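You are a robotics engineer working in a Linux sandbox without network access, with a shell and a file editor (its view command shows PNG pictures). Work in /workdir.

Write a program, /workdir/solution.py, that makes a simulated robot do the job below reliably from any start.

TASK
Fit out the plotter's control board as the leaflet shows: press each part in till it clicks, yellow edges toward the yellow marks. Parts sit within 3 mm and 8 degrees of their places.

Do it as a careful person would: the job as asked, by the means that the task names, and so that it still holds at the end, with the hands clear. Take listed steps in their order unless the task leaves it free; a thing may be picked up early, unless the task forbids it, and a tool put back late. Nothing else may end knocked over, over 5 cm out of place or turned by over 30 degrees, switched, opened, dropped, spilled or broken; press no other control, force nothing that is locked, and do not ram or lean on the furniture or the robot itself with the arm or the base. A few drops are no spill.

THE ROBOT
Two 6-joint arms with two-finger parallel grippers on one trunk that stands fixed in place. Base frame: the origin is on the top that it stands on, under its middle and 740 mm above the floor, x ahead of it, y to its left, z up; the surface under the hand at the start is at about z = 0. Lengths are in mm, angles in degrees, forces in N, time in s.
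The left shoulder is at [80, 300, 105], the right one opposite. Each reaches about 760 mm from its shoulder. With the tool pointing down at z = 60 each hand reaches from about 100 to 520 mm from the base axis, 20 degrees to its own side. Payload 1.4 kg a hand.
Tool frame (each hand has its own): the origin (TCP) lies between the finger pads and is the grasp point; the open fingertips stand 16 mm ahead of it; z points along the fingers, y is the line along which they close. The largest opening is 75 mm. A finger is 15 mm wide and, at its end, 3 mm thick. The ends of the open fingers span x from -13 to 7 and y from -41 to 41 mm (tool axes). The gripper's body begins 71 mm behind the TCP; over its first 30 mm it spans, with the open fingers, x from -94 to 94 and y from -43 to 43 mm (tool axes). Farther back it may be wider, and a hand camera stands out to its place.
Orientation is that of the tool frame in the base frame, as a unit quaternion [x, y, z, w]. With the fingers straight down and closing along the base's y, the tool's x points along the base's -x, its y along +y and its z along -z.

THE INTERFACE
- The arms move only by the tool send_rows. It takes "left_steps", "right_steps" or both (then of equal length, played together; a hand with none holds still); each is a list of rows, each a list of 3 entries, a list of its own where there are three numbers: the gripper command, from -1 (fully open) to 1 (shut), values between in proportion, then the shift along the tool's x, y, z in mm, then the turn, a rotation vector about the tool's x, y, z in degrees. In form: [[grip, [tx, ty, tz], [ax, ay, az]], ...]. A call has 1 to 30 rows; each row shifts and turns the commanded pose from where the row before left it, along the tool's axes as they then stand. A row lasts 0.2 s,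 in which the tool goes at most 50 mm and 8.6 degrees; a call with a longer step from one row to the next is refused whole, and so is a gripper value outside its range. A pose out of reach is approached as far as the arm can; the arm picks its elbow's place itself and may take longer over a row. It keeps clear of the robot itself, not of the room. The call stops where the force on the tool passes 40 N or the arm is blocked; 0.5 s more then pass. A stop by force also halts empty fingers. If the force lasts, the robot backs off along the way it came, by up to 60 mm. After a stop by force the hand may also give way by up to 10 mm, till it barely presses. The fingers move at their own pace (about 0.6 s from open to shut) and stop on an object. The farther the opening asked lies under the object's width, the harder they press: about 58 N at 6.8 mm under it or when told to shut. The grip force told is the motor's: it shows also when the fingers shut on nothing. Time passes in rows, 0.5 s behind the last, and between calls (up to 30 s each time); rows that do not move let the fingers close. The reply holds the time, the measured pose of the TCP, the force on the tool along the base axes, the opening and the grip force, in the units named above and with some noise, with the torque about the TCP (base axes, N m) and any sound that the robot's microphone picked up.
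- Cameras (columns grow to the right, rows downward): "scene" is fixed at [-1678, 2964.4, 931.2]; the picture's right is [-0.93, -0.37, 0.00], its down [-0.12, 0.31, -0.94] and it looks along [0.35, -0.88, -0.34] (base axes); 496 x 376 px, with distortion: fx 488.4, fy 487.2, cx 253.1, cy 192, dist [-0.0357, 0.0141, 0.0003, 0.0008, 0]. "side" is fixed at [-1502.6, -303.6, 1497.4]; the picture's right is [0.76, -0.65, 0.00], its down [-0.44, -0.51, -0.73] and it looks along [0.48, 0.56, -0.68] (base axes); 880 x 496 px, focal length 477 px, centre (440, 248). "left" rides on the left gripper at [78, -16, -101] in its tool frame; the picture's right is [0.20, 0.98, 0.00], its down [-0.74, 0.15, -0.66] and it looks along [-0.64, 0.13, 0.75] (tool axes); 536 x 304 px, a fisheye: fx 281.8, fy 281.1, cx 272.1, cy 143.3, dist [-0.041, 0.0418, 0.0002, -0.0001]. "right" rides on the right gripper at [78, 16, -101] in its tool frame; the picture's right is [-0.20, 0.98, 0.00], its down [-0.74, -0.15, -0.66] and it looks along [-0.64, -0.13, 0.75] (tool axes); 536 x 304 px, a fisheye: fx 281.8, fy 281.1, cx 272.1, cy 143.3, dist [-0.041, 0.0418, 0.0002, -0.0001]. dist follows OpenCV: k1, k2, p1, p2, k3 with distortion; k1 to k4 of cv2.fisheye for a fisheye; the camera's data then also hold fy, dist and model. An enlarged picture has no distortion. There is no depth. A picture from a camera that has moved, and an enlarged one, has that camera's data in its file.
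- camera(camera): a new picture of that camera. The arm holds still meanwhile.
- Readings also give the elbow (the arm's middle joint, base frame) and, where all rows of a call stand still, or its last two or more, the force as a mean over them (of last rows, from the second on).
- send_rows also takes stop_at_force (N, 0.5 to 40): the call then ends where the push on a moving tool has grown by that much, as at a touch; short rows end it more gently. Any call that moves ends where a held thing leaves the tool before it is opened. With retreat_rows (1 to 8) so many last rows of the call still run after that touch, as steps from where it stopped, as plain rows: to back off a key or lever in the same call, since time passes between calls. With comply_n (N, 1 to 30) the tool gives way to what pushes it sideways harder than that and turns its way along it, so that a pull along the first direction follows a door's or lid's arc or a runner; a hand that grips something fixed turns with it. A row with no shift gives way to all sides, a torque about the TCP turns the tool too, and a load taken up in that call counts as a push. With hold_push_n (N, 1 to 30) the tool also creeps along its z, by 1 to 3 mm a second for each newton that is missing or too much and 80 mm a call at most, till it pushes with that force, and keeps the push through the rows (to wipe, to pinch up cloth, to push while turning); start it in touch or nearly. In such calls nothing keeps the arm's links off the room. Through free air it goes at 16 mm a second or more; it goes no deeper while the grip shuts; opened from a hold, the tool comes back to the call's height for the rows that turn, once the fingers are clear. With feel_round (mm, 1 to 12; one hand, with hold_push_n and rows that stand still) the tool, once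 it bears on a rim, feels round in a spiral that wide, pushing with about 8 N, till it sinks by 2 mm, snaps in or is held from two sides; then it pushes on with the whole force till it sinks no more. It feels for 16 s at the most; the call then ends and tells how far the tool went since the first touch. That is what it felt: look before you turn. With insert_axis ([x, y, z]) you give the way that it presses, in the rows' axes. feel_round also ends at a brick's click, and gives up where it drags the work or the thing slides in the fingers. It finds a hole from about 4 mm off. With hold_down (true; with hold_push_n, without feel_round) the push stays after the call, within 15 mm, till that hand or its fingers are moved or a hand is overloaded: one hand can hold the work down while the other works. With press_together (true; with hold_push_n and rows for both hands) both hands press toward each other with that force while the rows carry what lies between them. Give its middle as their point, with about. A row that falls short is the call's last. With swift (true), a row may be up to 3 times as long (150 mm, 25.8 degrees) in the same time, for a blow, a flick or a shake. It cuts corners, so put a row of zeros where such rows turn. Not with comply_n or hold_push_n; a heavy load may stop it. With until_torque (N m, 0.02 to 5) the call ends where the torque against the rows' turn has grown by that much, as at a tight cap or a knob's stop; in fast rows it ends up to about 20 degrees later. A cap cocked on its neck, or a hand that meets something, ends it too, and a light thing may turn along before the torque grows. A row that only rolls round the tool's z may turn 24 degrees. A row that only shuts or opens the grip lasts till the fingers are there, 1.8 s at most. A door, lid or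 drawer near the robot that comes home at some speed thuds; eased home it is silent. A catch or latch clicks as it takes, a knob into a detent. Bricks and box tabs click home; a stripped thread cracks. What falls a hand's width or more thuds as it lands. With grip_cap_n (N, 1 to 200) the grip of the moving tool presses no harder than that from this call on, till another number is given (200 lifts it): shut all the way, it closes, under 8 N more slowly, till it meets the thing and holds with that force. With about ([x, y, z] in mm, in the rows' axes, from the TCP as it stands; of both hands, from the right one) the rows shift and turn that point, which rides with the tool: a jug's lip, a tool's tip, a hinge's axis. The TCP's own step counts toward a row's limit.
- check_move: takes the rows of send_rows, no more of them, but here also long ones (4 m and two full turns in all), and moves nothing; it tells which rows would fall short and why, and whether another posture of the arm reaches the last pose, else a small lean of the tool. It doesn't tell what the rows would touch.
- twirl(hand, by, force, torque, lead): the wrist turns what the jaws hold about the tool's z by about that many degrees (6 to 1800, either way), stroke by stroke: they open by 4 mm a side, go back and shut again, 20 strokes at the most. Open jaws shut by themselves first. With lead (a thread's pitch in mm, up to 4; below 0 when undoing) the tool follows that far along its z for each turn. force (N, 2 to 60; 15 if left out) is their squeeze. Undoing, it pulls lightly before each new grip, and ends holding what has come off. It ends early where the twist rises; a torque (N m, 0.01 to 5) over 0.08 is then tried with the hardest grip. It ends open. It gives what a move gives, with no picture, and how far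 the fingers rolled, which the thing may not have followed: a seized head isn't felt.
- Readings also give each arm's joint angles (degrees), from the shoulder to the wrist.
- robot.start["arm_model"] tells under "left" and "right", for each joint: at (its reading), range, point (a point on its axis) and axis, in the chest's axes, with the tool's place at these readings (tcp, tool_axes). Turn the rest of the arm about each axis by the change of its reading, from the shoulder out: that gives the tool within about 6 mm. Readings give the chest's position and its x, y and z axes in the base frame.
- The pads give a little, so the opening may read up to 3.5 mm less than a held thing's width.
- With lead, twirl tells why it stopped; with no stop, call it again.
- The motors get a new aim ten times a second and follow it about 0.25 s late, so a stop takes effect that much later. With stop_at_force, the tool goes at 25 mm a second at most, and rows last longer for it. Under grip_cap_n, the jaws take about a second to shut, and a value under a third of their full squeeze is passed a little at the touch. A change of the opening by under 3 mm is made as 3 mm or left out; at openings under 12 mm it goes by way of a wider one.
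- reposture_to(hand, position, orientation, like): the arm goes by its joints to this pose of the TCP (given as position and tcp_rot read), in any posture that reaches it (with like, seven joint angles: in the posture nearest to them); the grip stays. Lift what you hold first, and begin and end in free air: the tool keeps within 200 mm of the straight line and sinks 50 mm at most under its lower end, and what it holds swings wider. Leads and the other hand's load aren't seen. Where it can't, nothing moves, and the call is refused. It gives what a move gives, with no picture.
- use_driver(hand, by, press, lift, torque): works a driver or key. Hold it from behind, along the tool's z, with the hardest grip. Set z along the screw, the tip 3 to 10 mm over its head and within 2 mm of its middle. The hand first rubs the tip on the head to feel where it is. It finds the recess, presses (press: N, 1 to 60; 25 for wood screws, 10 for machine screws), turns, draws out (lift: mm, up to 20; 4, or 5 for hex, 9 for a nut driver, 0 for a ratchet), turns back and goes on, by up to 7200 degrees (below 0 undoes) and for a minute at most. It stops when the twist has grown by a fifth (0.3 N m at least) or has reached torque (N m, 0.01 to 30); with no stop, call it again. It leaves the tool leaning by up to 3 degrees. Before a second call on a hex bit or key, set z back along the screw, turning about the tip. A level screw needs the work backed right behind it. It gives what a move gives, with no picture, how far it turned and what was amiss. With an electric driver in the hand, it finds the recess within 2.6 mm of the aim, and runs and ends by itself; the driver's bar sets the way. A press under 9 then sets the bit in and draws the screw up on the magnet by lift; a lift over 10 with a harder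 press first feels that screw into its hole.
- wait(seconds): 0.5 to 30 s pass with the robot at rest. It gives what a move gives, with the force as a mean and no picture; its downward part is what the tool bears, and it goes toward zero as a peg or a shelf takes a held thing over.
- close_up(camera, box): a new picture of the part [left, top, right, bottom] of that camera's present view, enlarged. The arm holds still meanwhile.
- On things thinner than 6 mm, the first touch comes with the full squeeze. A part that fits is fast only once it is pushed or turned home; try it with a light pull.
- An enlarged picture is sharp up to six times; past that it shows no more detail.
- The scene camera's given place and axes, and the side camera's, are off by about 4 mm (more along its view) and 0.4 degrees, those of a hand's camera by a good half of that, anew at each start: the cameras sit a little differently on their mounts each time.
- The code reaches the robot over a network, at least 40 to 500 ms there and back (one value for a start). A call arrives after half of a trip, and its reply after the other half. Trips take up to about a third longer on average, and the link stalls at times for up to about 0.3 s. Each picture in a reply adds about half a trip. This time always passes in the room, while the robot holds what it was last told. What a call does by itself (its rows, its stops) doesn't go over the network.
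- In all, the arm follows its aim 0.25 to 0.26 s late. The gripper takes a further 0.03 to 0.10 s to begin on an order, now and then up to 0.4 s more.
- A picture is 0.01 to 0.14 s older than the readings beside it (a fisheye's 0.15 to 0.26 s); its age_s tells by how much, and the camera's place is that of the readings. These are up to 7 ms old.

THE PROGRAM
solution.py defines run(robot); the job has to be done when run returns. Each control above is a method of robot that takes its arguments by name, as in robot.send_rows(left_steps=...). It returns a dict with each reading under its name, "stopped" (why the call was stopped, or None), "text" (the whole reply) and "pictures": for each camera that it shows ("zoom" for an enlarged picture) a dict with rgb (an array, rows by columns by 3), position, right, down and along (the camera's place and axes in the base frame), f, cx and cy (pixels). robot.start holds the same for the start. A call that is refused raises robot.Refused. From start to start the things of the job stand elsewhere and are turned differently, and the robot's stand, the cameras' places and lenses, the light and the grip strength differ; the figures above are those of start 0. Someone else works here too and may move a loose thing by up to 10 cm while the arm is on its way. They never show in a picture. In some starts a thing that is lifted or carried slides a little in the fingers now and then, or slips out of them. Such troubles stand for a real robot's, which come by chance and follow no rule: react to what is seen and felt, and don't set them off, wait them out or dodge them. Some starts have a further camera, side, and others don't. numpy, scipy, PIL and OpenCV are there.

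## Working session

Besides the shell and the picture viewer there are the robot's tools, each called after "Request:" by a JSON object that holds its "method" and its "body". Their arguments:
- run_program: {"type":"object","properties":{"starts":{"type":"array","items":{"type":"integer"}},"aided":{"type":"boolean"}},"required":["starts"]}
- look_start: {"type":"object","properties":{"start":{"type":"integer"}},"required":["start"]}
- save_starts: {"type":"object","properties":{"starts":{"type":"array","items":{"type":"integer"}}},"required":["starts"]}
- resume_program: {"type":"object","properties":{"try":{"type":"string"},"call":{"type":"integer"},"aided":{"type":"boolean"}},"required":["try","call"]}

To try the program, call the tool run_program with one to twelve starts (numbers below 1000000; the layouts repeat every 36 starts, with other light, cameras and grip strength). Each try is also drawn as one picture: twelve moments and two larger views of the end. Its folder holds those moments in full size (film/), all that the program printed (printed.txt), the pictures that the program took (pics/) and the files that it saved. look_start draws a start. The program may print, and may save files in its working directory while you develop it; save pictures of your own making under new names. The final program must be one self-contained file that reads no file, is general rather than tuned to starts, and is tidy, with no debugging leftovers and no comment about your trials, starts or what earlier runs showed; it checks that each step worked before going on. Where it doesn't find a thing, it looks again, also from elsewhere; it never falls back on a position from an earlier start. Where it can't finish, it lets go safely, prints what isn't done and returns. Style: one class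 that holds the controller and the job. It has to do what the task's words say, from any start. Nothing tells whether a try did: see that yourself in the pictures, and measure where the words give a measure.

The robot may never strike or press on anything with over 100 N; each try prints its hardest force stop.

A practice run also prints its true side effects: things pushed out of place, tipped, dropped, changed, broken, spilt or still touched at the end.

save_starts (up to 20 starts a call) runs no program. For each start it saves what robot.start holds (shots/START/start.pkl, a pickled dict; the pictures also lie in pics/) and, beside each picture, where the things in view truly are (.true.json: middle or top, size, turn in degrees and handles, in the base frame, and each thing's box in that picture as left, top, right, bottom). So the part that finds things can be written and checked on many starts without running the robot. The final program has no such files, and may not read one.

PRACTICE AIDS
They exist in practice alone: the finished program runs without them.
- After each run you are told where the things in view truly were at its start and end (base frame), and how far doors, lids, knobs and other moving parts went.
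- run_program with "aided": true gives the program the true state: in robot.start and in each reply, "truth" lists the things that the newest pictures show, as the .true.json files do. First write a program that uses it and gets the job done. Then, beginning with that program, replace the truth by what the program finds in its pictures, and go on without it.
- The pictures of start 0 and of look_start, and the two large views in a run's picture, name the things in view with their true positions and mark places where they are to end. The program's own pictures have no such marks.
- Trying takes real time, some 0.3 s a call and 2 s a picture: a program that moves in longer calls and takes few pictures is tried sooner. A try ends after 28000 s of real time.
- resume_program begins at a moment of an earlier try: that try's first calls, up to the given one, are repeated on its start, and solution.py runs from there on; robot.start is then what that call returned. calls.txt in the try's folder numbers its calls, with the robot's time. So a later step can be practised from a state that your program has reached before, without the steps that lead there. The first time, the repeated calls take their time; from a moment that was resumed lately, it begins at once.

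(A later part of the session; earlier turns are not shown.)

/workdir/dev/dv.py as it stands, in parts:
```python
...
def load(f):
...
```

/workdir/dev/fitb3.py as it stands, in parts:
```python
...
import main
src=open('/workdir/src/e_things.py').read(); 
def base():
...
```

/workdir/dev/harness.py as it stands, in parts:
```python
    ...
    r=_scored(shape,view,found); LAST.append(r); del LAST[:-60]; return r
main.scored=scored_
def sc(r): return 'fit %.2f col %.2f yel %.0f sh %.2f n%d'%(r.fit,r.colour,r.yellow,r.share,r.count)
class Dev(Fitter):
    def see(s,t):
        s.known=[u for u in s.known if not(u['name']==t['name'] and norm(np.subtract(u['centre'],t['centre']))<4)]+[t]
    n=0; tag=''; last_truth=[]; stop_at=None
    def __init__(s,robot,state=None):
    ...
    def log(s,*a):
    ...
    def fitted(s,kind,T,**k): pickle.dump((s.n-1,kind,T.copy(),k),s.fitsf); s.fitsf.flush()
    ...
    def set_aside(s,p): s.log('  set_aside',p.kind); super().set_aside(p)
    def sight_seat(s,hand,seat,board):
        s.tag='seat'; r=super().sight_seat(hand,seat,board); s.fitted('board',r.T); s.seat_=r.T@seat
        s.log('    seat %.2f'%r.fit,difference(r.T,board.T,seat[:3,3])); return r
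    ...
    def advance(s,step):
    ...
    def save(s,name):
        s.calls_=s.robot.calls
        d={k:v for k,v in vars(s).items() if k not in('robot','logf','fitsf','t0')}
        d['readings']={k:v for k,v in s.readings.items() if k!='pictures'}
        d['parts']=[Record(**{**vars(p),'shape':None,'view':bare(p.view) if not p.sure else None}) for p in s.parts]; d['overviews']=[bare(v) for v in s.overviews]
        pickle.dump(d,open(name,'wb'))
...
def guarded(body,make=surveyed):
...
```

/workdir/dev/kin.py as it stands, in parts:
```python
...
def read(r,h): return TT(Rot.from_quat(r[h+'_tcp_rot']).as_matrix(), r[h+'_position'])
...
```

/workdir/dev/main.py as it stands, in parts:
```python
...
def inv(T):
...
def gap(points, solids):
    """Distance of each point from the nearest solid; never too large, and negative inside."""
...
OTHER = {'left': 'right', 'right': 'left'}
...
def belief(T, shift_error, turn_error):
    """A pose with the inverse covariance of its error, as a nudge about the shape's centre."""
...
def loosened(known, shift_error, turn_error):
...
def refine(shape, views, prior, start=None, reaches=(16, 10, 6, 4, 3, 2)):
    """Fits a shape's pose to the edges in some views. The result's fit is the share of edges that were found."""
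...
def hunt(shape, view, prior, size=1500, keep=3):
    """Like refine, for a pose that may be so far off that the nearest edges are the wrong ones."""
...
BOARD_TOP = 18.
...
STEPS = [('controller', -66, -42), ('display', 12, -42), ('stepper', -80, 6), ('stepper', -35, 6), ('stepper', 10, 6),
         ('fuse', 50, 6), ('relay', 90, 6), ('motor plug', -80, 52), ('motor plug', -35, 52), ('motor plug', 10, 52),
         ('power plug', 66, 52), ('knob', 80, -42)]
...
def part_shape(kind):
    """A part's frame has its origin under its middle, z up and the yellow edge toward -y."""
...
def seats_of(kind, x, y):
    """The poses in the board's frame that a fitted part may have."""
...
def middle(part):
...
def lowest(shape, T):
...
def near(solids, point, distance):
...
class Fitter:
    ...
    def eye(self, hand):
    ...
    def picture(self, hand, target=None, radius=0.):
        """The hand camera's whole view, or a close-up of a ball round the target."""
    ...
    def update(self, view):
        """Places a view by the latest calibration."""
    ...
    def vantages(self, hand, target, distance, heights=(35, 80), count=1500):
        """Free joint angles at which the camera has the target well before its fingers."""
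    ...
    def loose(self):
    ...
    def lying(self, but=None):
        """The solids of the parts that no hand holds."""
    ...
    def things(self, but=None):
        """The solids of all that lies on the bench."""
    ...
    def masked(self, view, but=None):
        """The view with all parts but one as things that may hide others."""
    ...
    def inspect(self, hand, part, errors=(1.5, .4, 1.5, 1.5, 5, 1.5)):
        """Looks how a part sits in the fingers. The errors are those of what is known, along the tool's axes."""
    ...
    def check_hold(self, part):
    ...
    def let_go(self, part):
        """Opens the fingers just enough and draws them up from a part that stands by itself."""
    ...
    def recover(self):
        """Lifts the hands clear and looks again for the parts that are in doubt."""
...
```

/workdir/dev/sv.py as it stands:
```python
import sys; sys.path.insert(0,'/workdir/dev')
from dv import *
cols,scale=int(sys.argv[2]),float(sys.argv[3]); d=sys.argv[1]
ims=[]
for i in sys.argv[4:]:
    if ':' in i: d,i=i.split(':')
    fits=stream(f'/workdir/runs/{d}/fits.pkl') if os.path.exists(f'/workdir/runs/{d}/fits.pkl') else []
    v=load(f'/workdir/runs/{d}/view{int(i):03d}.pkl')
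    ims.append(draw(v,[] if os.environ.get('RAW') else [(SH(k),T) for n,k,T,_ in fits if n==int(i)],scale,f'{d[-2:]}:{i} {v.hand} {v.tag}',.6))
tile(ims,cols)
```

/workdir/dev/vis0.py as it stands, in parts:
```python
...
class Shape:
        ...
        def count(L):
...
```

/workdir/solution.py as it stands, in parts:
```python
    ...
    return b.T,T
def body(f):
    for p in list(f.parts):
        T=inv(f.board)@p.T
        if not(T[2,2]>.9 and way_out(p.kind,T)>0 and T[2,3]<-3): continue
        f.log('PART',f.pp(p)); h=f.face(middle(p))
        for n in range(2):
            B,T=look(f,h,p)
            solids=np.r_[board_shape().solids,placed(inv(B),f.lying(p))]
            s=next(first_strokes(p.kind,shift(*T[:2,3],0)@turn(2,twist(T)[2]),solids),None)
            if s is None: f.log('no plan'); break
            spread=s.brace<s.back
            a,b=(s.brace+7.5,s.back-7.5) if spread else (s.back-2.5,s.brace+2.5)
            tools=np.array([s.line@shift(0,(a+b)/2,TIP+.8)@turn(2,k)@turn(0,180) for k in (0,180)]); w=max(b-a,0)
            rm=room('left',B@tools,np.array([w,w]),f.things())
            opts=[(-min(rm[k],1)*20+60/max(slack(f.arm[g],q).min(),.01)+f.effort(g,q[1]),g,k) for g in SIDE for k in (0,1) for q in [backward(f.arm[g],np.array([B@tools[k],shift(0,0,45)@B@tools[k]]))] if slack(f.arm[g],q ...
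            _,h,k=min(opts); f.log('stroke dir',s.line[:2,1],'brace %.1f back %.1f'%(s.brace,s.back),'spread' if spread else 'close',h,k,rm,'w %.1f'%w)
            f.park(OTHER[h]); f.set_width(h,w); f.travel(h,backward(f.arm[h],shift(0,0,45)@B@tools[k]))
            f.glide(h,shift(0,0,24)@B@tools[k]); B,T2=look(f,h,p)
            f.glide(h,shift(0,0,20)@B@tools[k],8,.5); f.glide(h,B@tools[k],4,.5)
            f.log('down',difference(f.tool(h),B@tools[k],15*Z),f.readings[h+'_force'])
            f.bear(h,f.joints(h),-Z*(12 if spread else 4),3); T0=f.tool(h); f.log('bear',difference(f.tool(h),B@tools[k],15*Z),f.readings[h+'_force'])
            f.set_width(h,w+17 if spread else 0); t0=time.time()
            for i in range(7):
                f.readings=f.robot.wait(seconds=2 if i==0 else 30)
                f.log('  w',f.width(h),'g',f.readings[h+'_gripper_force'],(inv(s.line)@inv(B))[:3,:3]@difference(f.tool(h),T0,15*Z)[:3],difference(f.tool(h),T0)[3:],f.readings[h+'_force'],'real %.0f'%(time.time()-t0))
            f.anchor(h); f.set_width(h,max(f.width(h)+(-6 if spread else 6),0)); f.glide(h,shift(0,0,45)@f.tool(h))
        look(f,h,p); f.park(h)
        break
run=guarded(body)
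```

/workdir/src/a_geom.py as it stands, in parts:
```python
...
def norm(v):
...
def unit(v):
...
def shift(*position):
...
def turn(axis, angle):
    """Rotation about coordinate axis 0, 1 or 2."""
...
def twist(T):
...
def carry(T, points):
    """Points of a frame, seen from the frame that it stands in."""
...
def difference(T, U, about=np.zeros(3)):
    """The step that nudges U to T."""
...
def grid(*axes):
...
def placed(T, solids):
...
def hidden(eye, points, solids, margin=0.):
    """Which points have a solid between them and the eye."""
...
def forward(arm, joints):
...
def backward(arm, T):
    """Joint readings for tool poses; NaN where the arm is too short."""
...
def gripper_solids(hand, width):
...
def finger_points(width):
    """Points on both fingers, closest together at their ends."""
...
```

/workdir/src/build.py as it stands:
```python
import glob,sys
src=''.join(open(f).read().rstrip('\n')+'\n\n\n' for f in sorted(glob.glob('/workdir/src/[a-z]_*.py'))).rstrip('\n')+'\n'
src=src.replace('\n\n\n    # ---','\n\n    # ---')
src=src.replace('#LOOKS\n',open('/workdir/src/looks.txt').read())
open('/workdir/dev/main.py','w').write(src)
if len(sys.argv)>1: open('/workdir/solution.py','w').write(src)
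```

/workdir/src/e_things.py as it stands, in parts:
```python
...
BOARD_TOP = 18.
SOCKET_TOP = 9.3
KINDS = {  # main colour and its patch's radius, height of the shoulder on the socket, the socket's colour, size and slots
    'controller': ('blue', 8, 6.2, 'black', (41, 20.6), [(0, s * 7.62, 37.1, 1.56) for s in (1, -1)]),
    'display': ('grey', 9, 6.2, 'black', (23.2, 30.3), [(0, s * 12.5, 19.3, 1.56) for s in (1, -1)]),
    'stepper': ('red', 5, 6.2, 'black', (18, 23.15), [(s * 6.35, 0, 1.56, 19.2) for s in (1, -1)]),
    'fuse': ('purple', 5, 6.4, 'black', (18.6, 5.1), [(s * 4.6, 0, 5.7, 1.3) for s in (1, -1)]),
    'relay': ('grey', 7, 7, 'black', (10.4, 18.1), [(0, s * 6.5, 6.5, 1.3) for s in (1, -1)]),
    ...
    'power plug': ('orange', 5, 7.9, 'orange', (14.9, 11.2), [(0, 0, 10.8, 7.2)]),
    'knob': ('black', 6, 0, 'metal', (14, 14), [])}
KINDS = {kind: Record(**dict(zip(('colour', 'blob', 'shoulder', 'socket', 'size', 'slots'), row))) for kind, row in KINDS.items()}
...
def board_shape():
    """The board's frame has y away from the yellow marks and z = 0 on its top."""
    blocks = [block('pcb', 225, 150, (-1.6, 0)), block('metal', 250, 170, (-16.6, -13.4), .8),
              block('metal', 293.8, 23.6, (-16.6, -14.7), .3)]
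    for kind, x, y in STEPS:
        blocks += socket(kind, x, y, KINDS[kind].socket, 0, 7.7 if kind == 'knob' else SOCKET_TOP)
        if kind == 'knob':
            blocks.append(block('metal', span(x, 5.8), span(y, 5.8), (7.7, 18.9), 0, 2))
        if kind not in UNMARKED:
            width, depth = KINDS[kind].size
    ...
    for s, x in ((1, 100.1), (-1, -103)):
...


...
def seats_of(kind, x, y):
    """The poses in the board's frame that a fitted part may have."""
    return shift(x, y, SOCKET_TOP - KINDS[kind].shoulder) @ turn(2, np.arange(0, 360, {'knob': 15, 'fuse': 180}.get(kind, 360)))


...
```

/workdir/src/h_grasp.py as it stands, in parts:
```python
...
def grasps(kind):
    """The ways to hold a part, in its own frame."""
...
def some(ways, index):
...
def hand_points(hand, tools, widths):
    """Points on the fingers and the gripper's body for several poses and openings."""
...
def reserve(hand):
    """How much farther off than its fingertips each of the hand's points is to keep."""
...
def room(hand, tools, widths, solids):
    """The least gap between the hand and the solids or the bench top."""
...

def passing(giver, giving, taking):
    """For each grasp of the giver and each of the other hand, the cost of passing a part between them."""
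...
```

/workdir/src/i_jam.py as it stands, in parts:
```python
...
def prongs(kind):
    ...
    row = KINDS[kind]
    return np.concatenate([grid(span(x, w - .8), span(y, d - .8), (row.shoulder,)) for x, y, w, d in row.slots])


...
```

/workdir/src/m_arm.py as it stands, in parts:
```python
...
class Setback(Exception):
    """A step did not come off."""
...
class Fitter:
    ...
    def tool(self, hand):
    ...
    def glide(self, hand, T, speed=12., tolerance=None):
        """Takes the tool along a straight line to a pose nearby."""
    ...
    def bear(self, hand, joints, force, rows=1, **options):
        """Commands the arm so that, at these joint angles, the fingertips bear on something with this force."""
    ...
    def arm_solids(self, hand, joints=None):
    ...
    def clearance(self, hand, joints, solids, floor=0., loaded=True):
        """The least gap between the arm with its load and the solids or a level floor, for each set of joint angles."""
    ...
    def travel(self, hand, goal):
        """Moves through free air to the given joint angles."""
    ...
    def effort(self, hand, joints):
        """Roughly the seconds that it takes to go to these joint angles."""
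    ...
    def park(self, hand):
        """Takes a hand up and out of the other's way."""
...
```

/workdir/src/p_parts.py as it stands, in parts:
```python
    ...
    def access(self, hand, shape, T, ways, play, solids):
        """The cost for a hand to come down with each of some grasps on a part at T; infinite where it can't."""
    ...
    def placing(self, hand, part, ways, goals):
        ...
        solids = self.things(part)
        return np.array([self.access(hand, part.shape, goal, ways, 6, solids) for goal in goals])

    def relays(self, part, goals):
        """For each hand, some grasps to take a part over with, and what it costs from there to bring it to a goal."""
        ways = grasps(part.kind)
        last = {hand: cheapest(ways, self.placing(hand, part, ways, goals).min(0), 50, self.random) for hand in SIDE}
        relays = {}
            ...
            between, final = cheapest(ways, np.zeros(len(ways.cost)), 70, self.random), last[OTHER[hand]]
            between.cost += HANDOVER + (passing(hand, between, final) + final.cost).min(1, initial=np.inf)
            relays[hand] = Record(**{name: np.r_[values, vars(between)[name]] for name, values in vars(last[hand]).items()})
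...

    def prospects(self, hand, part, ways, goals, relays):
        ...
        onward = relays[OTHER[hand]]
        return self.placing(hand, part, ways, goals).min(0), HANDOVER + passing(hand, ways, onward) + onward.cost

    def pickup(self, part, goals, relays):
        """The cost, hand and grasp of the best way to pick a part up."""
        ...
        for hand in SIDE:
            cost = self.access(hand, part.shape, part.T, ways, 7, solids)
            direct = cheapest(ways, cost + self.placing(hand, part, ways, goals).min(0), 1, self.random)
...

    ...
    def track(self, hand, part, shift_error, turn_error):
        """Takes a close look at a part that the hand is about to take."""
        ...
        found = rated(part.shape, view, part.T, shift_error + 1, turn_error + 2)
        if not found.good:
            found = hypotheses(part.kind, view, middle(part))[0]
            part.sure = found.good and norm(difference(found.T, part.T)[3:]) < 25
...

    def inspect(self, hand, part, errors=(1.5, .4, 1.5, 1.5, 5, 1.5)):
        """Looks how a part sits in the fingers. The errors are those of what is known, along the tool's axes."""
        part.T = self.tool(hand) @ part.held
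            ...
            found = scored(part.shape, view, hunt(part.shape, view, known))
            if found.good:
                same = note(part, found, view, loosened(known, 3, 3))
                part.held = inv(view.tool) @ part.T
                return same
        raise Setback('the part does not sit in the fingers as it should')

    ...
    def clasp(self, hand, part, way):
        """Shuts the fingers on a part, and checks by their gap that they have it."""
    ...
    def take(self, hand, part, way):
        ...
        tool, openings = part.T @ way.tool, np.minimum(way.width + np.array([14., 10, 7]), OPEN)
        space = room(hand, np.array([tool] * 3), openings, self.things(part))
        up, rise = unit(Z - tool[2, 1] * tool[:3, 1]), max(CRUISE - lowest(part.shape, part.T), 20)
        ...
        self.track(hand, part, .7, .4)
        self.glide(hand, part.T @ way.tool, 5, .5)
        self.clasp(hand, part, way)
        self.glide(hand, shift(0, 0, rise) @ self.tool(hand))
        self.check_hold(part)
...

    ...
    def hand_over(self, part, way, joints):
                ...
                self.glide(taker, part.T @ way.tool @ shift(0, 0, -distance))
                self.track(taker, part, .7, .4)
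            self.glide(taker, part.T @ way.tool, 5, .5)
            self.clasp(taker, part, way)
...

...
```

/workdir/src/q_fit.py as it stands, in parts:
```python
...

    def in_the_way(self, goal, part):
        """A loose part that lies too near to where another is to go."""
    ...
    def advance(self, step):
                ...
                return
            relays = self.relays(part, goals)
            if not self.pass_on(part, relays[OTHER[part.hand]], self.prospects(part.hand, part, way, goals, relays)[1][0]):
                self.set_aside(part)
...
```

```bash
cd /workdir && python3 dev/sv.py 025_start0 4 .5 130 131 132 133 && sed -n 120,148p runs/025_start0/log.txt | cut -c1-200; grep -h SETBACK runs/025_*/log.txt | cut -d']' -f2- | sort | uniq -c | sort -rn | cut -c1-170
```

```text
[536 c244 v80]     push 12 {'feel_round': 4} [ 3.4 -3.7  9.5 -0.8 -1.  -0. ] -> [ 3.5 -3.2  9.3 -0.8 -2.9  0.2] F [-2.4, 1.4, 7.6]
[538 c246 v80]   inserted False
[538 c246 v80] STEP 0 controller cpu 66 real 466
[538 c246 v80]   insert left controller down -1.00
[540 c248 v81]     seat 0.85 [-0.8  1.2  0.1  0.1  0.  -0.2]
[540 c249 v82]     inspect fit 0.71 col 0.67 yel 23 sh 0.76 n302 [ 0.1 -0.  -0.1 -0.   0.3  0. ] y16.0
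[542 c251 v83]     seat 0.84 [ 0.7  0.3 -0.4 -0.   0.   0.1]
[550 c257 v83]     push 8  [-0.5  0.5 10.3  0.1 -0.1  0. ] -> [-0.4  1.1  8.8 -0.2 -0.5  0. ] F [2.7, -3.2, 8.8]
[550 c258 v83]   >> the left tool went since the first touch: [-0.4, 0.0, 0.2]
[567 c258 v83]     push 12 {'feel_round': 4} [-0.4  1.1  8.8 -0.2 -0.5  0. ] -> [-0.6  1.1  8.6 -0.4 -2.3 -0.4] F [-1.8, 0.4, 8.3]
[569 c260 v83]   inserted False
[569 c260 v83] STEP 0 controller cpu 67 real 496
[569 c260 v83]   insert left controller down -1.00
[570 c262 v84]     seat 0.85 [-0.5  0.9 -0.1  0.1  0.  -0.2]
[570 c263 v85]     inspect fit 0.70 col 0.66 yel 22 sh 0.76 n302 [ 0.  -0.  -0.  -0.   0.3 -0. ] y17.0
[573 c265 v86]     seat 0.85 [ 0.3  0.7 -0.1 -0.   0.   0.2]
[581 c271 v86]     push 8  [ 0.2 -0.5 12.1 -0.  -0.  -0. ] -> [ 3.  -3.2  8.9 -0.8 -0.7 -0.1] F [1.4, -3.1, 9.0]
[581 c272 v86]   >> the left tool went since the first touch: [-0.3, 0.2, 0.0]
[598 c272 v86]     push 12 {'feel_round': 4} [ 3.  -3.2  8.9 -0.8 -0.7 -0.1] -> [ 2.8 -2.9  8.4 -0.4 -2.5  0.1] F [-1.7, 1.2, 8.2]
[600 c274 v86]   inserted False
[600 c274 v86] STEP 1 display cpu 68 real 525
[600 c274 v86]   set_aside controller
[617 c283 v86] STEP 1 display cpu 68 real 537
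[617 c283 v86]   take left display [406  42  18] up[-0. -0.  1.] low 9.4 y3.0 | d[ 1  2 -1] tilt 0 yaw -113.0 w 19.9 cost 15 down -1.00
[625 c286 v87]     track fit 0.86 col 0.72 yel 107 sh 1.00 n527 [ 0.6 -1.2  0.3 -0.  -0.  -0.4]
[627 c288 v88]     track fit 0.84 col 0.54 yel 85 sh 0.98 n457 [ 0.1 -0.3 -0.  -0.1  0.  -0. ]
[635 c294 v88]     clasp w 18.8/19.9 err [-1.1 -0.  -0.5  0.1  0.2  0.1]
[637 c296 v89]     inspect fit 0.86 col 0.28 yel 13 sh 0.73 n307 [ 0.9 -0.1 -0.4  0.1 -0.1  0. ] y5.8
[637 c296 v89] STEP 1 display cpu 70 real 550
    184    SETBACK there is no place to lay the part ['advance', 'set_aside']
     70    SETBACK the part does not sit in the fingers as it should ['advance', 'pass_on', 'hand_over', 'inspect']
     34    SETBACK the fuse can not be taken ['advance']
     31    SETBACK the socket is not to be seen ['advance', 'insert', 'sight_seat']
     12    SETBACK no stepper is to be found ['advance']
      7    SETBACK the part has left the fingers ['advance', 'insert', 'check_hold']
      6    SETBACK there is no free way for the arm ['advance', 'take', 'travel', 'route']
      6    SETBACK the part is not where it was ['advance', 'take', 'track']
      6    SETBACK the arm was stopped on its way ['advance', 'insert', 'travel', 'follow']
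      5    SETBACK the part is not where it was ['advance', 'pass_on', 'hand_over', 'track']
      4    SETBACK the fingers did not shut on the part ['advance', 'take', 'clasp']
      3    SETBACK the arm was stopped on its way ['advance', 'set_aside', 'travel', 'follow']
      1    SETBACK there is no free way for the arm ['advance', 'pass_on', 'hand_over', 'travel', 'route']
      1    SETBACK the part does not sit in the fingers as it should ['advance', 'take', 'inspect']
      1    SETBACK the arm was stopped on its way ['advance', 'take', 'glide', 'follow']
      1    SETBACK the arm was stopped on its way ['advance', 'set_aside', 'glide', 'follow']
```

View /tmp/a.png

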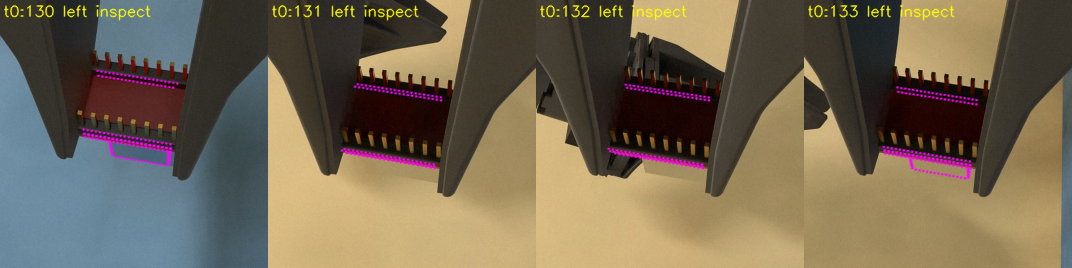

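```bash
cd /workdir && for s in 0 1 4 5; do echo == $s; grep -m2 -B3 "socket is not" runs/025_start$s/log.txt | cut -c1-170; grep -m1 -B12 "no place to lay" runs/025_start$s/log.txt | cut -c1-170;  done
```

```text
== 0
[1721 c908 v242]     inspect fit 0.75 col 0.17 yel 80 sh 0.93 n282 [-0.6 -0.2 -0.8 -0.5  0.5 -0.3] y10.9
[1721 c908 v242] STEP 9 motor plug cpu 157 real 1418
[1721 c908 v242]   insert left motor plug down -0.70
[1725 c910 v243]   SETBACK the socket is not to be seen ['advance', 'insert', 'sight_seat']
[1725 c910 v243] STEP 9 motor plug cpu 157 real 1424
[1725 c910 v243]   insert left motor plug down -0.70
[1727 c912 v244]   SETBACK the socket is not to be seen ['advance', 'insert', 'sight_seat']
[1734 c922 v249]   SETBACK the socket is not to be seen ['advance', 'insert', 'sight_seat']
[1734 c922 v249] STEP 9 motor plug cpu 158 real 1439
[1734 c922 v249]   insert left motor plug down -0.70
[1735 c924 v250]   SETBACK the socket is not to be seen ['advance', 'insert', 'sight_seat']
[1735 c924 v250] STEP 9 motor plug cpu 158 real 1441
[1735 c924 v250]   insert left motor plug down -0.70
[1736 c926 v251]   SETBACK the socket is not to be seen ['advance', 'insert', 'sight_seat']
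[1736 c926 v251] STEP 9 motor plug cpu 158 real 1444
[1736 c926 v251]   insert left motor plug down -0.70
[1738 c928 v252]   SETBACK the socket is not to be seen ['advance', 'insert', 'sight_seat']
[1738 c928 v252] STEP 10 power plug cpu 158 real 1446
[1738 c928 v252]   set_aside motor plug
[1738 c928 v252]   SETBACK there is no place to lay the part ['advance', 'set_aside']
== 1
[3111 c1524 v480]   inserted False
[3111 c1524 v480] STEP 9 motor plug cpu 376 real 2485
[3111 c1524 v480]   insert left motor plug down -0.86
[3112 c1526 v481]   SETBACK the socket is not to be seen ['advance', 'insert', 'sight_seat']
[3424 c1653 v505]   take right power plug [ 340 -245   11] up[1. 0. 0.] low 5.0 y2.2 | d[11 -1  0] tilt 90 yaw 88.0 w 23.8 cost 74 down -0.97
[3434 c1657 v506]     track fit 0.68 col 0.87 yel 7 sh 1.00 n253 [-1.5  1.6  0.7  0.2  0.7 -1. ]
[3436 c1659 v507]     track fit 0.64 col 0.84 yel 6 sh 1.00 n265 [0.2 0.2 0.2 0.9 0.2 0.4]
[3444 c1665 v507]     clasp w 22.8/23.8 err [ 2.3  0.3  1.3  0.  -0.5  0.3]
[3446 c1667 v508]     inspect fit 0.81 col 0.94 yel 14 sh 0.91 n159 [-0.5  0.2 -1.1  0.1  0.3 -0.8] y3.9
[3446 c1667 v508] STEP 10 power plug cpu 381 real 2816
[3446 c1667 v508]   hand_over right w 12.4 cost 23 angle 97 [41. 19. 83. 51. 35. 31.]
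[3452 c1670 v509]     inspect fit 0.74 col 0.83 yel 14 sh 0.91 n162 [ 0.2  0.1 -0.3 -0.  -0.4 -0.1] y4.7
[3460 c1674 v510]     track fit 0.57 col -0.50 yel -1 sh 0.48 n39 [ 0.  0.  0.  0. -0. -0.]
[3469 c1677 v510]   SETBACK the part is not where it was ['advance', 'pass_on', 'hand_over', 'track']
[3469 c1677 v510] STEP 10 power plug cpu 382 real 2839
[3469 c1677 v510]   set_aside power plug
[3469 c1677 v510]   SETBACK there is no place to lay the part ['advance', 'set_aside']
== 4
[1649 c813 v204]     push 12 {'feel_round': 4} [ 0.5  0.1 11.1  0.1 -0.2  0. ] -> [ 0.9  0.6 10.9 -0.2 -0.9 -0. ] F [1.2, -1.1, 10.7]
[1651 c815 v204]   inserted False
[1651 c815 v204] STEP 5 fuse cpu 99 real 1412
[1651 c815 v204]   set_aside stepper
[1669 c825 v204] STEP 5 fuse cpu 99 real 1429
[1669 c825 v204]   take left fuse [269 548  10] up[ 0. -1.  0.] low 7.5 y1.0 | d[-6  2  3] tilt 87 yaw -80.0 w 18.7 cost 56 down -1.00
[1675 c828 v205]     track fit 0.75 col 0.70 yel 0 sh 1.00 n168 [ 1.6 -2.4 -1.1 -0.8 -0.4 -0.4]
[1677 c830 v206]     track fit 0.72 col 0.60 yel 0 sh 1.00 n169 [-0.1  0.2 -0.5 -0.2 -0.8 -0.2]
[1681 c833 v206]     clasp w 17.8/18.7 err [ 0.1  0.3 -0.2  0.   0.1 -0.2]
[1683 c835 v207]     inspect fit 0.84 col 0.07 yel 0 sh 0.85 n92 [-1.4  0.1 -0.9  0.5  0.8 -0.7] y1.0
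[1683 c835 v207] STEP 5 fuse cpu 101 real 1444
[1683 c835 v207]   set_aside fuse
[1683 c835 v207]   SETBACK there is no place to lay the part ['advance', 'set_aside']
== 5
[249 c121 v51]     inspect fit 0.64 col 0.50 yel 10 sh 0.77 n254 [ 0.8  0.3 -0.5  0.6 -2.6 -0.7] y6.0
[249 c121 v51] STEP 0 controller cpu 59 real 211
[249 c121 v51]   insert right controller down -0.89
[254 c124 v52]   SETBACK the socket is not to be seen ['advance', 'insert', 'sight_seat']
[254 c124 v52] STEP 0 controller cpu 59 real 216
[254 c124 v52]   insert right controller down -0.89
[255 c126 v53]   SETBACK the socket is not to be seen ['advance', 'insert', 'sight_seat']
[618 c391 v126]   SETBACK the socket is not to be seen ['advance', 'insert', 'sight_seat']
[618 c391 v126] STEP 6 relay cpu 101 real 585
[618 c391 v126]   insert left relay down -0.71
[619 c393 v127]   SETBACK the socket is not to be seen ['advance', 'insert', 'sight_seat']
[619 c393 v127] STEP 6 relay cpu 102 real 587
[619 c393 v127]   insert left relay down -0.71
[621 c395 v128]   SETBACK the socket is not to be seen ['advance', 'insert', 'sight_seat']
[621 c395 v128] STEP 6 relay cpu 102 real 589
[621 c395 v128]   insert left relay down -0.71
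[622 c397 v129]   SETBACK the socket is not to be seen ['advance', 'insert', 'sight_seat']
[622 c397 v129] STEP 7 motor plug cpu 102 real 591
[622 c397 v129]   set_aside relay
[622 c397 v129]   SETBACK there is no place to lay the part ['advance', 'set_aside']
```

```bash
cd /workdir && python3 dev/sv.py 025_start0 5 .42 243 025_start1:481 025_start5:52 126 025_start1:510 && grep -m1 -B14 -A2 "fuse can not" runs/025_start0/log.txt | grep -i fuse | cut -c1-170; grep -h "study ok fuse" runs/032_*/log.txt runs/025_*/log.txt | cut -c1-140
```

```text
[1064 c542 v162] STEP 5 fuse cpu 120 real 880
[1084 c552 v162] STEP 5 fuse cpu 121 real 893
[1084 c552 v162]   SETBACK the fuse can not be taken ['advance']
[1084 c552 v162] STEP 5 fuse cpu 121 real 893
[1084 c552 v162]   SETBACK the fuse can not be taken ['advance']
[131 c69 v31]   study ok fuse [403 200   5] up[-0.  1.  0.] low 3.0 y1.0 | d[-2 -3  3] tilt 87 yaw 36.0
[274 c114 v49]   study ok fuse [438 138   5] up[0. 1. 0.] low 3.2 y1.0 | d[-7 -2  3] tilt 87 yaw 46.0
[139 c74 v34]   study ok fuse [426 325   4] up[0.  1.  0.1] low 1.9 y1.0 | d[7 1 2] tilt 87 yaw 169.0
[77 c44 v19]   study ok fuse [483 125  -1] up[-0.   1.   0.1] low -3.2 y1.0 | d[-9  0 -3] tilt 87 yaw 142.0
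[136 c61 v28]   study ok fuse [489 215   4] up[ 0. -1.  0.] low 1.4 y1.0 | d[5 3 2] tilt 87 yaw -12.0
[215 c108 v49]   study ok fuse [369 177   5] up[-0.  1.  0.] low 2.2 y1.0 | d[-4 -1  3] tilt 87 yaw -13.0
[189 c95 v42]   study ok fuse [388   8   5] up[-0.  1.  0.] low 2.4 y1.0 | d[-8  2  3] tilt 87 yaw -1.0
[183 c83 v39]   study ok fuse [271 172   4] up[0.  1.  0.1] low 2.1 y1.0 | d[-2 -1  2] tilt 87 yaw -68.0
[228 c104 v47]   study ok fuse [475  86   2] up[-0. -1.  0.] low -1.0 y1.0 | d[11 -1  0] tilt 87 yaw -132.0
[158 c87 v39]   study ok fuse [269 548  10] up[ 0. -1.  0.] low 7.5 y1.0 | d[-6  2  3] tilt 87 yaw -80.0
[222 c103 v46]   study ok fuse [487 -95   2] up[0. 1. 0.] low -0.0 y1.0 | d[ 0 -2  0] tilt 87 yaw 160.0
```

View /tmp/a.png

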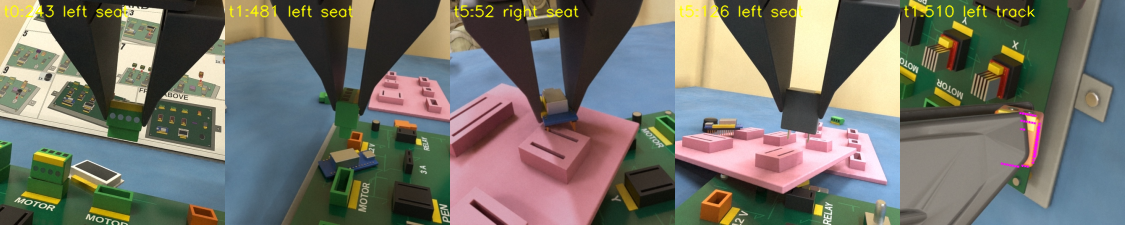

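```bash
cd /workdir && python3 - <<'E'
import re
def sub(f,a,b,n=1):
    s=open(f).read(); assert s.count(a)>=1,(f,a); open(f,'w').write(s.replace(a,b) if n==0 else s.replace(a,b,n))
sub('src/e_things.py',"'knob': ('black', 6, 0, 'metal', (14, 14), [])}","'knob': ('black', 6, 9.6, 'metal', (14, 14), [])}")
sub('src/e_things.py',"""    return shift(x, y, SOCKET_TOP - KINDS[kind].shoulder) @ turn(2, np.arange(0, 360, {'knob': 15, 'fuse': 180}.get(kind, 360)))""",
"""    rim = SHAFT_TOP if kind == 'knob' else SOCKET_TOP
    return shift(x, y, rim - KINDS[kind].shoulder) @ turn(2, np.arange(0, 360, {'knob': 15, 'fuse': 180}.get(kind, 360)))""")
sub('src/e_things.py',"SOCKET_TOP = 9.3\n","SOCKET_TOP = 9.3\nSHAFT_TOP = 18.9\n")
sub('src/e_things.py',"(7.7, 18.9)","(7.7, SHAFT_TOP)")
E
cat > /tmp/q.py <<'E'
    # ------------------------------------------------------------ fitting parts

    def watch(self, part, T):
        """Brings the other camera to where it sees the held part at T, across the line of sight of the hand's own."""
        hand, other, point = part.hand, OTHER[part.hand], carry(T, part.shape.centre)
        joints = backward(self.arm[hand], T @ inv(part.held))
        arm, corners = self.arm_solids(hand, joints), carry(T, part.shape.corners)
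        own = unit(point - carry(T @ inv(part.held), self.mount[hand][:3, 3]))
        options = np.concatenate([self.vantages(other, point, distance, (22, 60), 2500) for distance in (215, 270, 340)])
        options = options[self.clearance(other, options, arm) > 35]
        eyes, solids = (forward(self.arm[other], options) @ self.mount[other])[:, :3, 3], np.r_[arm, near(self.lying(), point, 60)]
        cost = 30 * (unit(point - eyes) @ own) ** 2 + norm(point - eyes) / 30 + self.effort(other, options)
        best = np.argsort(cost)[:80]
        cost = cost[best] + [40 * hidden(eye, corners, solids, -.5).mean() for eye in eyes[best]]
        for k in best[np.argsort(cost)[:3]]:
            with suppress(Setback):
                return self.travel(other, options[k])
        raise Setback('there is no place to watch from')

    def sight_socket(self, hand, seat):
        """A close look at a socket, and the board's place as this hand finds it."""
        view = self.picture(hand, carry(self.board @ seat, 12 * Z), 62)
        found = refine(board_shape(), [self.masked(view)], belief(self.board, 2.5, .4), reaches=(14, 10, 6, 4, 3, 2))
        if found.fit < .5:
            found = hunt(board_shape(), self.masked(view), belief(self.board, 4, .6))
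        if found.fit < .45:
            raise Setback('the socket is not to be seen')
        return view, found.T

    def sight_fit(self, part, seat, doubt):
        """Finds with both cameras how the part sits in the fingers and where its seat is for that hand."""
        (own, board), (other, seen) = (self.sight_socket(hand, seat) for hand in (part.hand, OTHER[part.hand]))
        other.eye = board @ inv(seen) @ other.eye
        views = [self.masked(view, part) for view in (own, other)]
        for view in views:
            view.blockers = np.r_[view.blockers, near(placed(board, board_shape().solids), carry(board, seat[:3, 3]), 30)]
        known = belief(own.tool @ part.held, doubt, 1.5 * doubt)
        found = refine(part.shape, views, known, reaches=(8, 5, 3, 2, 2))
        if doubt > 1 or found.fit < .6:
            first = hunt(part.shape, views[0], known)
            start = hunt(part.shape, views[1], loosened(first, 1.5, 1.5)).T
            found = max(found, refine(part.shape, views, known, start, (5, 3, 2, 2)), key=lambda each: each.fit)
        if found.fit < .45:
            raise Setback('the part does not sit in the fingers as it should')
        part.T, part.held = found.T, inv(own.tool) @ found.T
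        return board @ seat

    def enter(self, part, seat, goal):
        """Lines the held part up over its socket and lets it down. Returns the seat's place, and whether the part sank in."""
        hand, rim = part.hand, KINDS[part.kind].shoulder
        for _ in range(4):
            self.glide(hand, shift(0, 0, rim + 2.5) @ goal @ inv(part.held), 5, .3)
            goal = self.sight_fit(part, seat, 1)
            error = difference(part.T, goal)
            if norm(error[:2]) + part.shape.radius * np.radians(abs(error[5])) < .6:
                break
        self.glide(hand, shift(0, 0, rim - 2.5) @ goal @ inv(part.held), 5)
        self.bear(hand, self.joints(hand), -6 * Z, 2)
        goal = self.sight_fit(part, seat, 1)
        return goal, difference(part.T, goal)[2] < rim - 1.5

    def press(self, part):
        """Presses the held part straight down, ever harder, till it clicks."""
        hand, joints = part.hand, self.joints(part.hand)
        for force in (14, 22, 29, 35):
            if not self.clicked and not self.bear(hand, joints, -force * Z, 4):
                return
        self.bear(hand, joints, -2 * Z)

    def insert(self, part, seat):
        """Brings the held part over its socket and presses it in. Tells whether it clicked."""
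        hand, rim, goal = part.hand, KINDS[part.kind].shoulder, self.board @ seat
        self.park(OTHER[hand])
        self.travel(hand, backward(self.arm[hand], shift(0, 0, CRUISE + 5 - goal[2, 3]) @ goal @ inv(part.held)))
        self.check_hold(part)
        if not self.inspect(hand, part, (1, .4, 1, 1, 3, 1)):
            return False
        self.watch(part, shift(0, 0, rim) @ goal)
        self.glide(hand, shift(0, 0, rim + 14) @ goal @ inv(part.held))
        goal = self.sight_fit(part, seat, 2)
        self.clicked = False
        for _ in range(5):
            goal, entered = self.enter(part, seat, goal)
            if entered:
                self.press(part)
            if self.clicked:
                self.let_go(part)
                return True
            self.bear(hand, self.joints(hand), np.zeros(3))
            self.glide(hand, shift(0, 0, rim + 2.5 - difference(part.T, goal)[2]) @ self.tool(hand))
        self.glide(hand, shift(0, 0, 20) @ self.tool(hand))
        return False

E
python3 - <<'E'
s=open('/workdir/src/q_fit.py').read()
s=open('/tmp/q.py').read()+s[s.index('    def in_the_way'):]
open('/workdir/src/q_fit.py','w').write(s)
E
```

```text
(no output)
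```

```bash
cd /workdir && python3 - <<'E'
def sub(f,a,b,n=1):
    s=open(f).read(); assert s.count(a)>=1,(f,a); open(f,'w').write(s.replace(a,b) if n==0 else s.replace(a,b,n))
s=open('src/h_grasp.py').read()
s=s[:s.index('def passing')]+'''def screened(shape, hand, ways, eye):
    """For each grasp, the share of the part that the hand's fingers hide from an eye."""
    corners = shape.centre + .9 * grid(*zip(shape.low.min(0) - shape.centre, shape.high.max(0) - shape.centre))
    points = carry(inv(ways.tool), (corners + np.multiply.outer((3, 8, 16, 30, 50), unit(eye - corners))).reshape(-1, 3))
    points[..., 1] = np.abs(points[..., 1]) - ways.width[:, None] / 2
    return (gap(points, gripper_solids(hand, 0)[:8:2]) < 0).reshape(len(points), 5, 8).any(1).mean(1)


def passing(shape, giver, giving, taking):
    """For each grasp of the giver and each of the other hand, the cost of passing a part between them."""
    taker, cost = OTHER[giver], np.full((len(giving.width), len(taking.width)), np.inf)
    points, extra = hand_points(giver, giving.tool, giving.width + 4).astype('f4'), 1.5 * reserve(giver)
    tips = extra < 3.1
    for k, (tool, width) in enumerate(zip(taking.tool, taking.width)):
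        solids = placed(tool, gripper_solids(taker, round(width) + 2))
        solids = np.r_[solids, placed(tool, gripper_solids(taker, round(width) + 10)[:8])]
        index = np.nonzero(giving.tool[:, :3, 2] @ tool[:3, 2] < .3)[0]
        space = (gap(points[index][:, tips], solids[[0, 1, 2, 3, 12, 13, 14, 15]]) - extra[tips]).min(1)
        index, space = index[space > 1], space[space > 1]
        space = np.minimum(space, (gap(points[index][:, ~tips], solids) - extra[~tips]).min(1))
        index, space = index[space > 1], space[space > 1]
        unseen = screened(shape, giver, some(giving, index), carry(tool, np.array([78., 0, -130])))
        cost[index, k] = 14 / space + 4 * (1 + giving.tool[index, :3, 2] @ tool[:3, 2]) + 60 * np.maximum(unseen - .25, 0)
    return cost
'''
open('src/h_grasp.py','w').write(s)
f='src/p_parts.py'
sub(f,"passing(hand, between, final)","passing(part.shape, hand, between, final)")
sub(f,"passing(hand, ways, onward)","passing(part.shape, hand, ways, onward)")
sub(f,'''        return np.array([self.access(hand, part.shape, goal, ways, 6, solids) for goal in goals])
''','''        sights = unit((goals[:, None] @ ways.tool @ self.mount[hand])[..., :3, 3] - goals[:, None, :3, 3])
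        return (np.array([self.access(hand, part.shape, goal, ways, 6, solids) for goal in goals])
                + 60 * np.maximum(.6 - sights[..., 2], 0) * (goals[:, None, 2, 3] > BOARD_TOP))
''')
sub(f,"def relays(self, part, goals):","def relays(self, part, goals, count=50):")
sub(f,".min(0), 50, self.random)",".min(0), count, self.random)")
sub(f,'''    def pickup(self''','''    def grounded(self, part):
        """A lying part's pose, raised or lowered onto what seems to bear it."""
        corners, heights = carry(part.T, part.shape.corners), np.arange(-9, 9, .5)
        points = corners[corners[:, 2] < corners[:, 2].min() + 2] + heights[:, None, None] * Z
        clear = np.minimum(gap(points, near(self.things(part), middle(part), 60)), points[..., 2]).min(1) > -.1
        return shift(0, 0, min(heights[1:][clear[1:] & ~clear[:-1]], key=abs, default=0)) @ part.T

    def pickup(self''')
sub(f,"self.access(hand, part.shape, part.T, ways, 7, solids)","self.access(hand, part.shape, self.grounded(part), ways, 7, solids)")
sub(f,"""        if not found.good:
            found = hypotheses""","""        if not found.good and not (found.fit > .6 and found.count > 80):
            found = hypotheses""")
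sub(f,"""            if found.good:
                same = note""","""            if found.good or found.fit > .55 and found.count > 80:
                same = note""")
sub(f,"""                return same
        raise Setback('the part does not sit in the fingers as it should')""","""                return same
        return True""")
sub(f,"Looks how a part sits in the fingers. The errors are those of what is known, along the tool's axes.","Looks how a part sits in the fingers, given the errors along the tool's axes. False if it is the other way round.")
sub(f,"space = room(hand, np.array([tool] * 3), openings, self.things(part))","space = room(hand, np.array([self.grounded(part) @ way.tool] * 3), openings, self.things(part))")
sub(f,"""        self.glide(hand, part.T @ way.tool, 5, .5)
        self.clasp(hand, part, way)
        self.glide(hand, shift(0, 0, rise)""","""        if carry(part.T @ way.tool, finger_points(0))[:, 2].min() < lowest(part.shape, part.T) + 2.5:
            self.glide(hand, shift(5 * up) @ part.T @ way.tool, 5, .5)
            self.glide(hand, shift(-2 * up) @ part.T @ way.tool, 5)
        else:
            self.glide(hand, part.T @ way.tool, 5, .5)
        self.clasp(hand, part, way)
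        self.glide(hand, shift(0, 0, rise)""")
sub(f,"""                self.track(taker, part, .7, .4)
""","""                with suppress(Setback):
                    self.track(taker, part, .7, .4)
""")
sub('src/q_fit.py',"relays = self.relays(part, goals)\n            if not","relays = self.relays(part, goals, 400)\n            if not")
sub('src/i_jam.py',"for x, y, w, d in row.slots])","for x, y, w, d in row.slots or [(0, 0, *row.size)]])")
E
python3 src/build.py
cat > dev/tp.py <<'E'
from dv import *
def state(n):
    st=load(glob.glob(f'/workdir/runs/03[23]_start{n}/start.pkl')[0] if glob.glob(f'/workdir/runs/03[23]_start{n}/start.pkl') else sorted(glob.glob(f'/workdir/runs/02[4-9]_start{n}/start.pkl'))[-1])
    f=Fitter(Record(start=st)); vars(f).update(load(f'/workdir/dev/states/{n}.pkl'))
    for p in f.parts: p.shape=part_shape(p.kind)
    return f
if __name__=='__main__':
  print({k:len(grasps(k).cost) for k in KINDS})
  for n in map(int,sys.argv[1:]):
    f=state(n); out=[]; t=time.time(); f.parts_=list(f.parts)
    for step,(kind,x,y) in enumerate(STEPS):
        goals=f.board@seats_of(kind,x,y); ch=[p for p in f.loose() if p.kind==kind]
        if not ch: out.append(f'{kind[:4]}:none'); continue
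        rel=f.relays(ch[0],goals); (c,h,w),p=min(((f.pickup(p,goals,rel),p) for p in ch),key=lambda a:a[0][0])
        out.append(f'{kind[:4]}:{c:.0f}'+(str(middle(p).round().astype(int).tolist())+'%.1f'%p.T[2,2] if c>80 else '')); p.T=goals[0]; p.step=step
    print(n,' '.join(out),'%.0fs'%(time.time()-t),flush=True)
E
cd dev && (python3 tp.py 0 1 2 3 4 5 6 7 8 9 > /tmp/o1 2>&1 & python3 tp.py 10 11 12 13 14 15 16 17 18 19 > /tmp/o2 2>&1; wait; cat /tmp/o1 /tmp/o2)
```

```text
{'controller': 2314, 'display': 2980, 'stepper': 2734, 'fuse': 2663, 'relay': 4164, 'motor plug': 4847, 'power plug': 4001, 'knob': 1440}
0 cont:13 disp:14 step:43 step:45 step:55 fuse:inf[273, 174, 3]0.0 rela:41 moto:41 moto:42 moto:51 powe:50 knob:36 14s
1 cont:19 disp:98[590, -358, 10]1.0 step:37 step:39 step:40 fuse:inf[474, 85, 3]0.0 rela:43 moto:42 moto:48 moto:49 powe:102[336, -244, 13]-0.0 knob:7 12s
2 cont:14 disp:18 step:37 step:38 step:77 fuse:63 rela:54 moto:17 moto:42 moto:45 powe:65 knob:38 13s
3 cont:11 disp:9 step:39 step:38 step:50 fuse:none rela:19 moto:11 moto:41 moto:43 powe:62 knob:7 13s
4 cont:10 disp:10 step:inf[398, 451, 14]-1.0 step:93[497, 345, 13]-1.0 step:95[225, 412, 15]-0.1 fuse:68 rela:52 moto:43 moto:70 moto:64 powe:inf[489, 114, 8]0.0 knob:6 12s
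5 cont:15 disp:13 step:40 step:42 step:50 fuse:inf[490, -93, 5]0.0 rela:69 moto:10 moto:46 moto:63 powe:92[497, -265, 7]-0.0 knob:8 12s
6 cont:12 disp:10 step:45 step:63 step:inf[155, 349, 13]-1.0 fuse:61 rela:41 moto:41 moto:46 moto:63 powe:49 knob:6 13s
7 cont:20 disp:14 step:38 step:40 step:43 fuse:62 rela:50 moto:43 moto:46 moto:47 powe:23 knob:109[420, -177, 5]-0.3 13s
8 cont:43 disp:16 step:38 step:37 step:38 fuse:56 rela:41 moto:10 moto:11 moto:42 powe:96[354, -89, 13]-0.0 knob:6 15s
9 cont:18 disp:15 step:37 step:41 step:inf[366, -44, 13]-0.2 fuse:inf[388, 8, 5]0.0 rela:66 moto:48 moto:52 moto:52 powe:98[475, -176, 9]-0.0 knob:6 13s
{'controller': 2314, 'display': 2980, 'stepper': 2734, 'fuse': 2663, 'relay': 4164, 'motor plug': 4847, 'power plug': 4001, 'knob': 1440}
10 cont:20 disp:10 step:42 step:43 step:49 fuse:98[403, 200, 5]0.0 rela:7 moto:41 moto:43 moto:81[307, 25, 22]1.0 powe:51 knob:9 14s
11 cont:15 disp:11 step:40 step:40 step:inf[411, 15, 10]-0.1 fuse:inf[438, 138, 5]0.0 rela:44 moto:43 moto:49 moto:57 powe:58 knob:52 13s
12 cont:11 disp:13 step:42 step:45 step:51 fuse:58 rela:41 moto:43 moto:46 moto:93[133, -208, 9]-0.0 powe:58 knob:43 14s
13 cont:11 disp:12 step:39 step:39 step:40 fuse:67 rela:41 moto:11 moto:45 moto:47 powe:118[213, -41, 15]-0.0 knob:6 18s
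14 cont:10 disp:10 step:41 step:41 step:53 fuse:57 rela:46 moto:22 moto:41 moto:52 powe:64 knob:6 12s
15 cont:53 disp:inf[400, 137, 16]1.0 step:38 step:42 step:inf[218, 362, 14]-0.1 fuse:63 rela:41 moto:44 moto:62 moto:47 powe:71 knob:40 13s
16 cont:42 disp:25 step:39 step:40 step:40 fuse:inf[244, 121, 4]0.0 rela:41 moto:45 moto:46 moto:56 powe:54 knob:6 16s
17 cont:21 disp:inf[525, 37, 21]-0.4 step:38 step:38 step:37 fuse:inf[365, 248, 11]0.0 rela:47 moto:8 moto:23 moto:45 powe:13 knob:9 13s
18 cont:11 disp:16 step:37 step:38 step:69 fuse:67 rela:43 moto:42 moto:44 moto:71 powe:inf[123, -362, 9]0.0 knob:6 14s
19 cont:16 disp:15 step:inf[452, 351, 11]-1.0 step:none step:none fuse:inf[115, 422, 3]0.0 rela:41 moto:41 moto:43 moto:52 powe:98[129, -82, 9]0.0 knob:6 13s
```

```bash
cd /workdir && python3 - <<'E'
s=open('dev/harness.py').read()
a=s.index("    def sight_seat"); b=s.index("    def insert(")
s=s[:a]+'''    def sight_socket(s,hand,seat):
        s.tag='seat'; v,B=super().sight_socket(hand,seat); s.fitted('board',B); s.pair=(getattr(s,'pair',[])+[(v,B,RLAST[-1].fit)])[-2:]; return v,B
    def sight_fit(s,p,seat,doubt):
        held=p.held
        try: g=super().sight_fit(p,seat,doubt)
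        finally:
            (v0,B0,f0),(v1,B1,f1)=s.pair
            pickle.dump((v0.n,p.kind,p.T.copy(),{}),s.fitsf); s.fitted(p.kind,B1@inv(B0)@p.T)
        e=inv(g)@p.T
        s.log('    fit b %.2f %.2f p %.2f'%(f0,f1,RLAST[-1].fit),'rel',e[:3,3],twist(e),'held',difference(p.held,held,p.shape.centre)[:3],'F',s.readings[p.hand+'_force']); return g
    def watch(s,p,T):
        super().watch(p,T); c=carry(T,p.shape.centre); e=s.eye(OTHER[p.hand])[:3,3]-c; o=unit(carry(T@inv(p.held),s.mount[p.hand][:3,3])-c)
        s.log('    watch d %.0f el %.2f own el %.2f cos %.2f'%(norm(e),unit(e)[2],o[2],unit(e)@o))
    def bear(s,hand,j,force,*a,**k):
        r=super().bear(hand,j,force,*a,**k)
        if norm(force)>7: s.log('    bear',force,difference(s.tool(hand),forward(s.arm[hand],j))[:3],s.readings[hand+'_force'])
        return r
'''+s[b:]
s=s.replace("main.scored=scored_\n","""main.scored=scored_
_refine=main.refine; RLAST=[]
def refine_(*a,**k):
    r=_refine(*a,**k); RLAST.append(r); del RLAST[:-5]; return r
main.refine=refine_
""")
s=s.replace("'robot','logf','fitsf','t0')","'robot','logf','fitsf','t0','pair')")
open('dev/harness.py','w').write(s)
s=open('solution.py').read()
s=s.replace("def body(f):","def strokes_body(f):").replace("run=guarded(body)","""def body(f):
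    if int(f.number) in (1,3,10,14): return strokes_body(f)
    for step in {4:(0,1,5,6,7,11),6:(0,2,6,10,11),9:(11,1,0,2,7),16:(11,6,7,0,1)}[int(f.number)]:
        bad=0
        while bad<2 and not any(p.step==step for p in f.parts) and time.time()-f.t0<900:
            try: f.advance(step)
            except Setback:
                bad+=1
                with suppress(Setback): f.recover()
run=guarded(body)""")
open('solution.py','w').write(s)
E
cp solution.py dev/exp_stroke.py; python3 -c "import ast;ast.parse(open('solution.py').read())"
```

```text
(no output)
```

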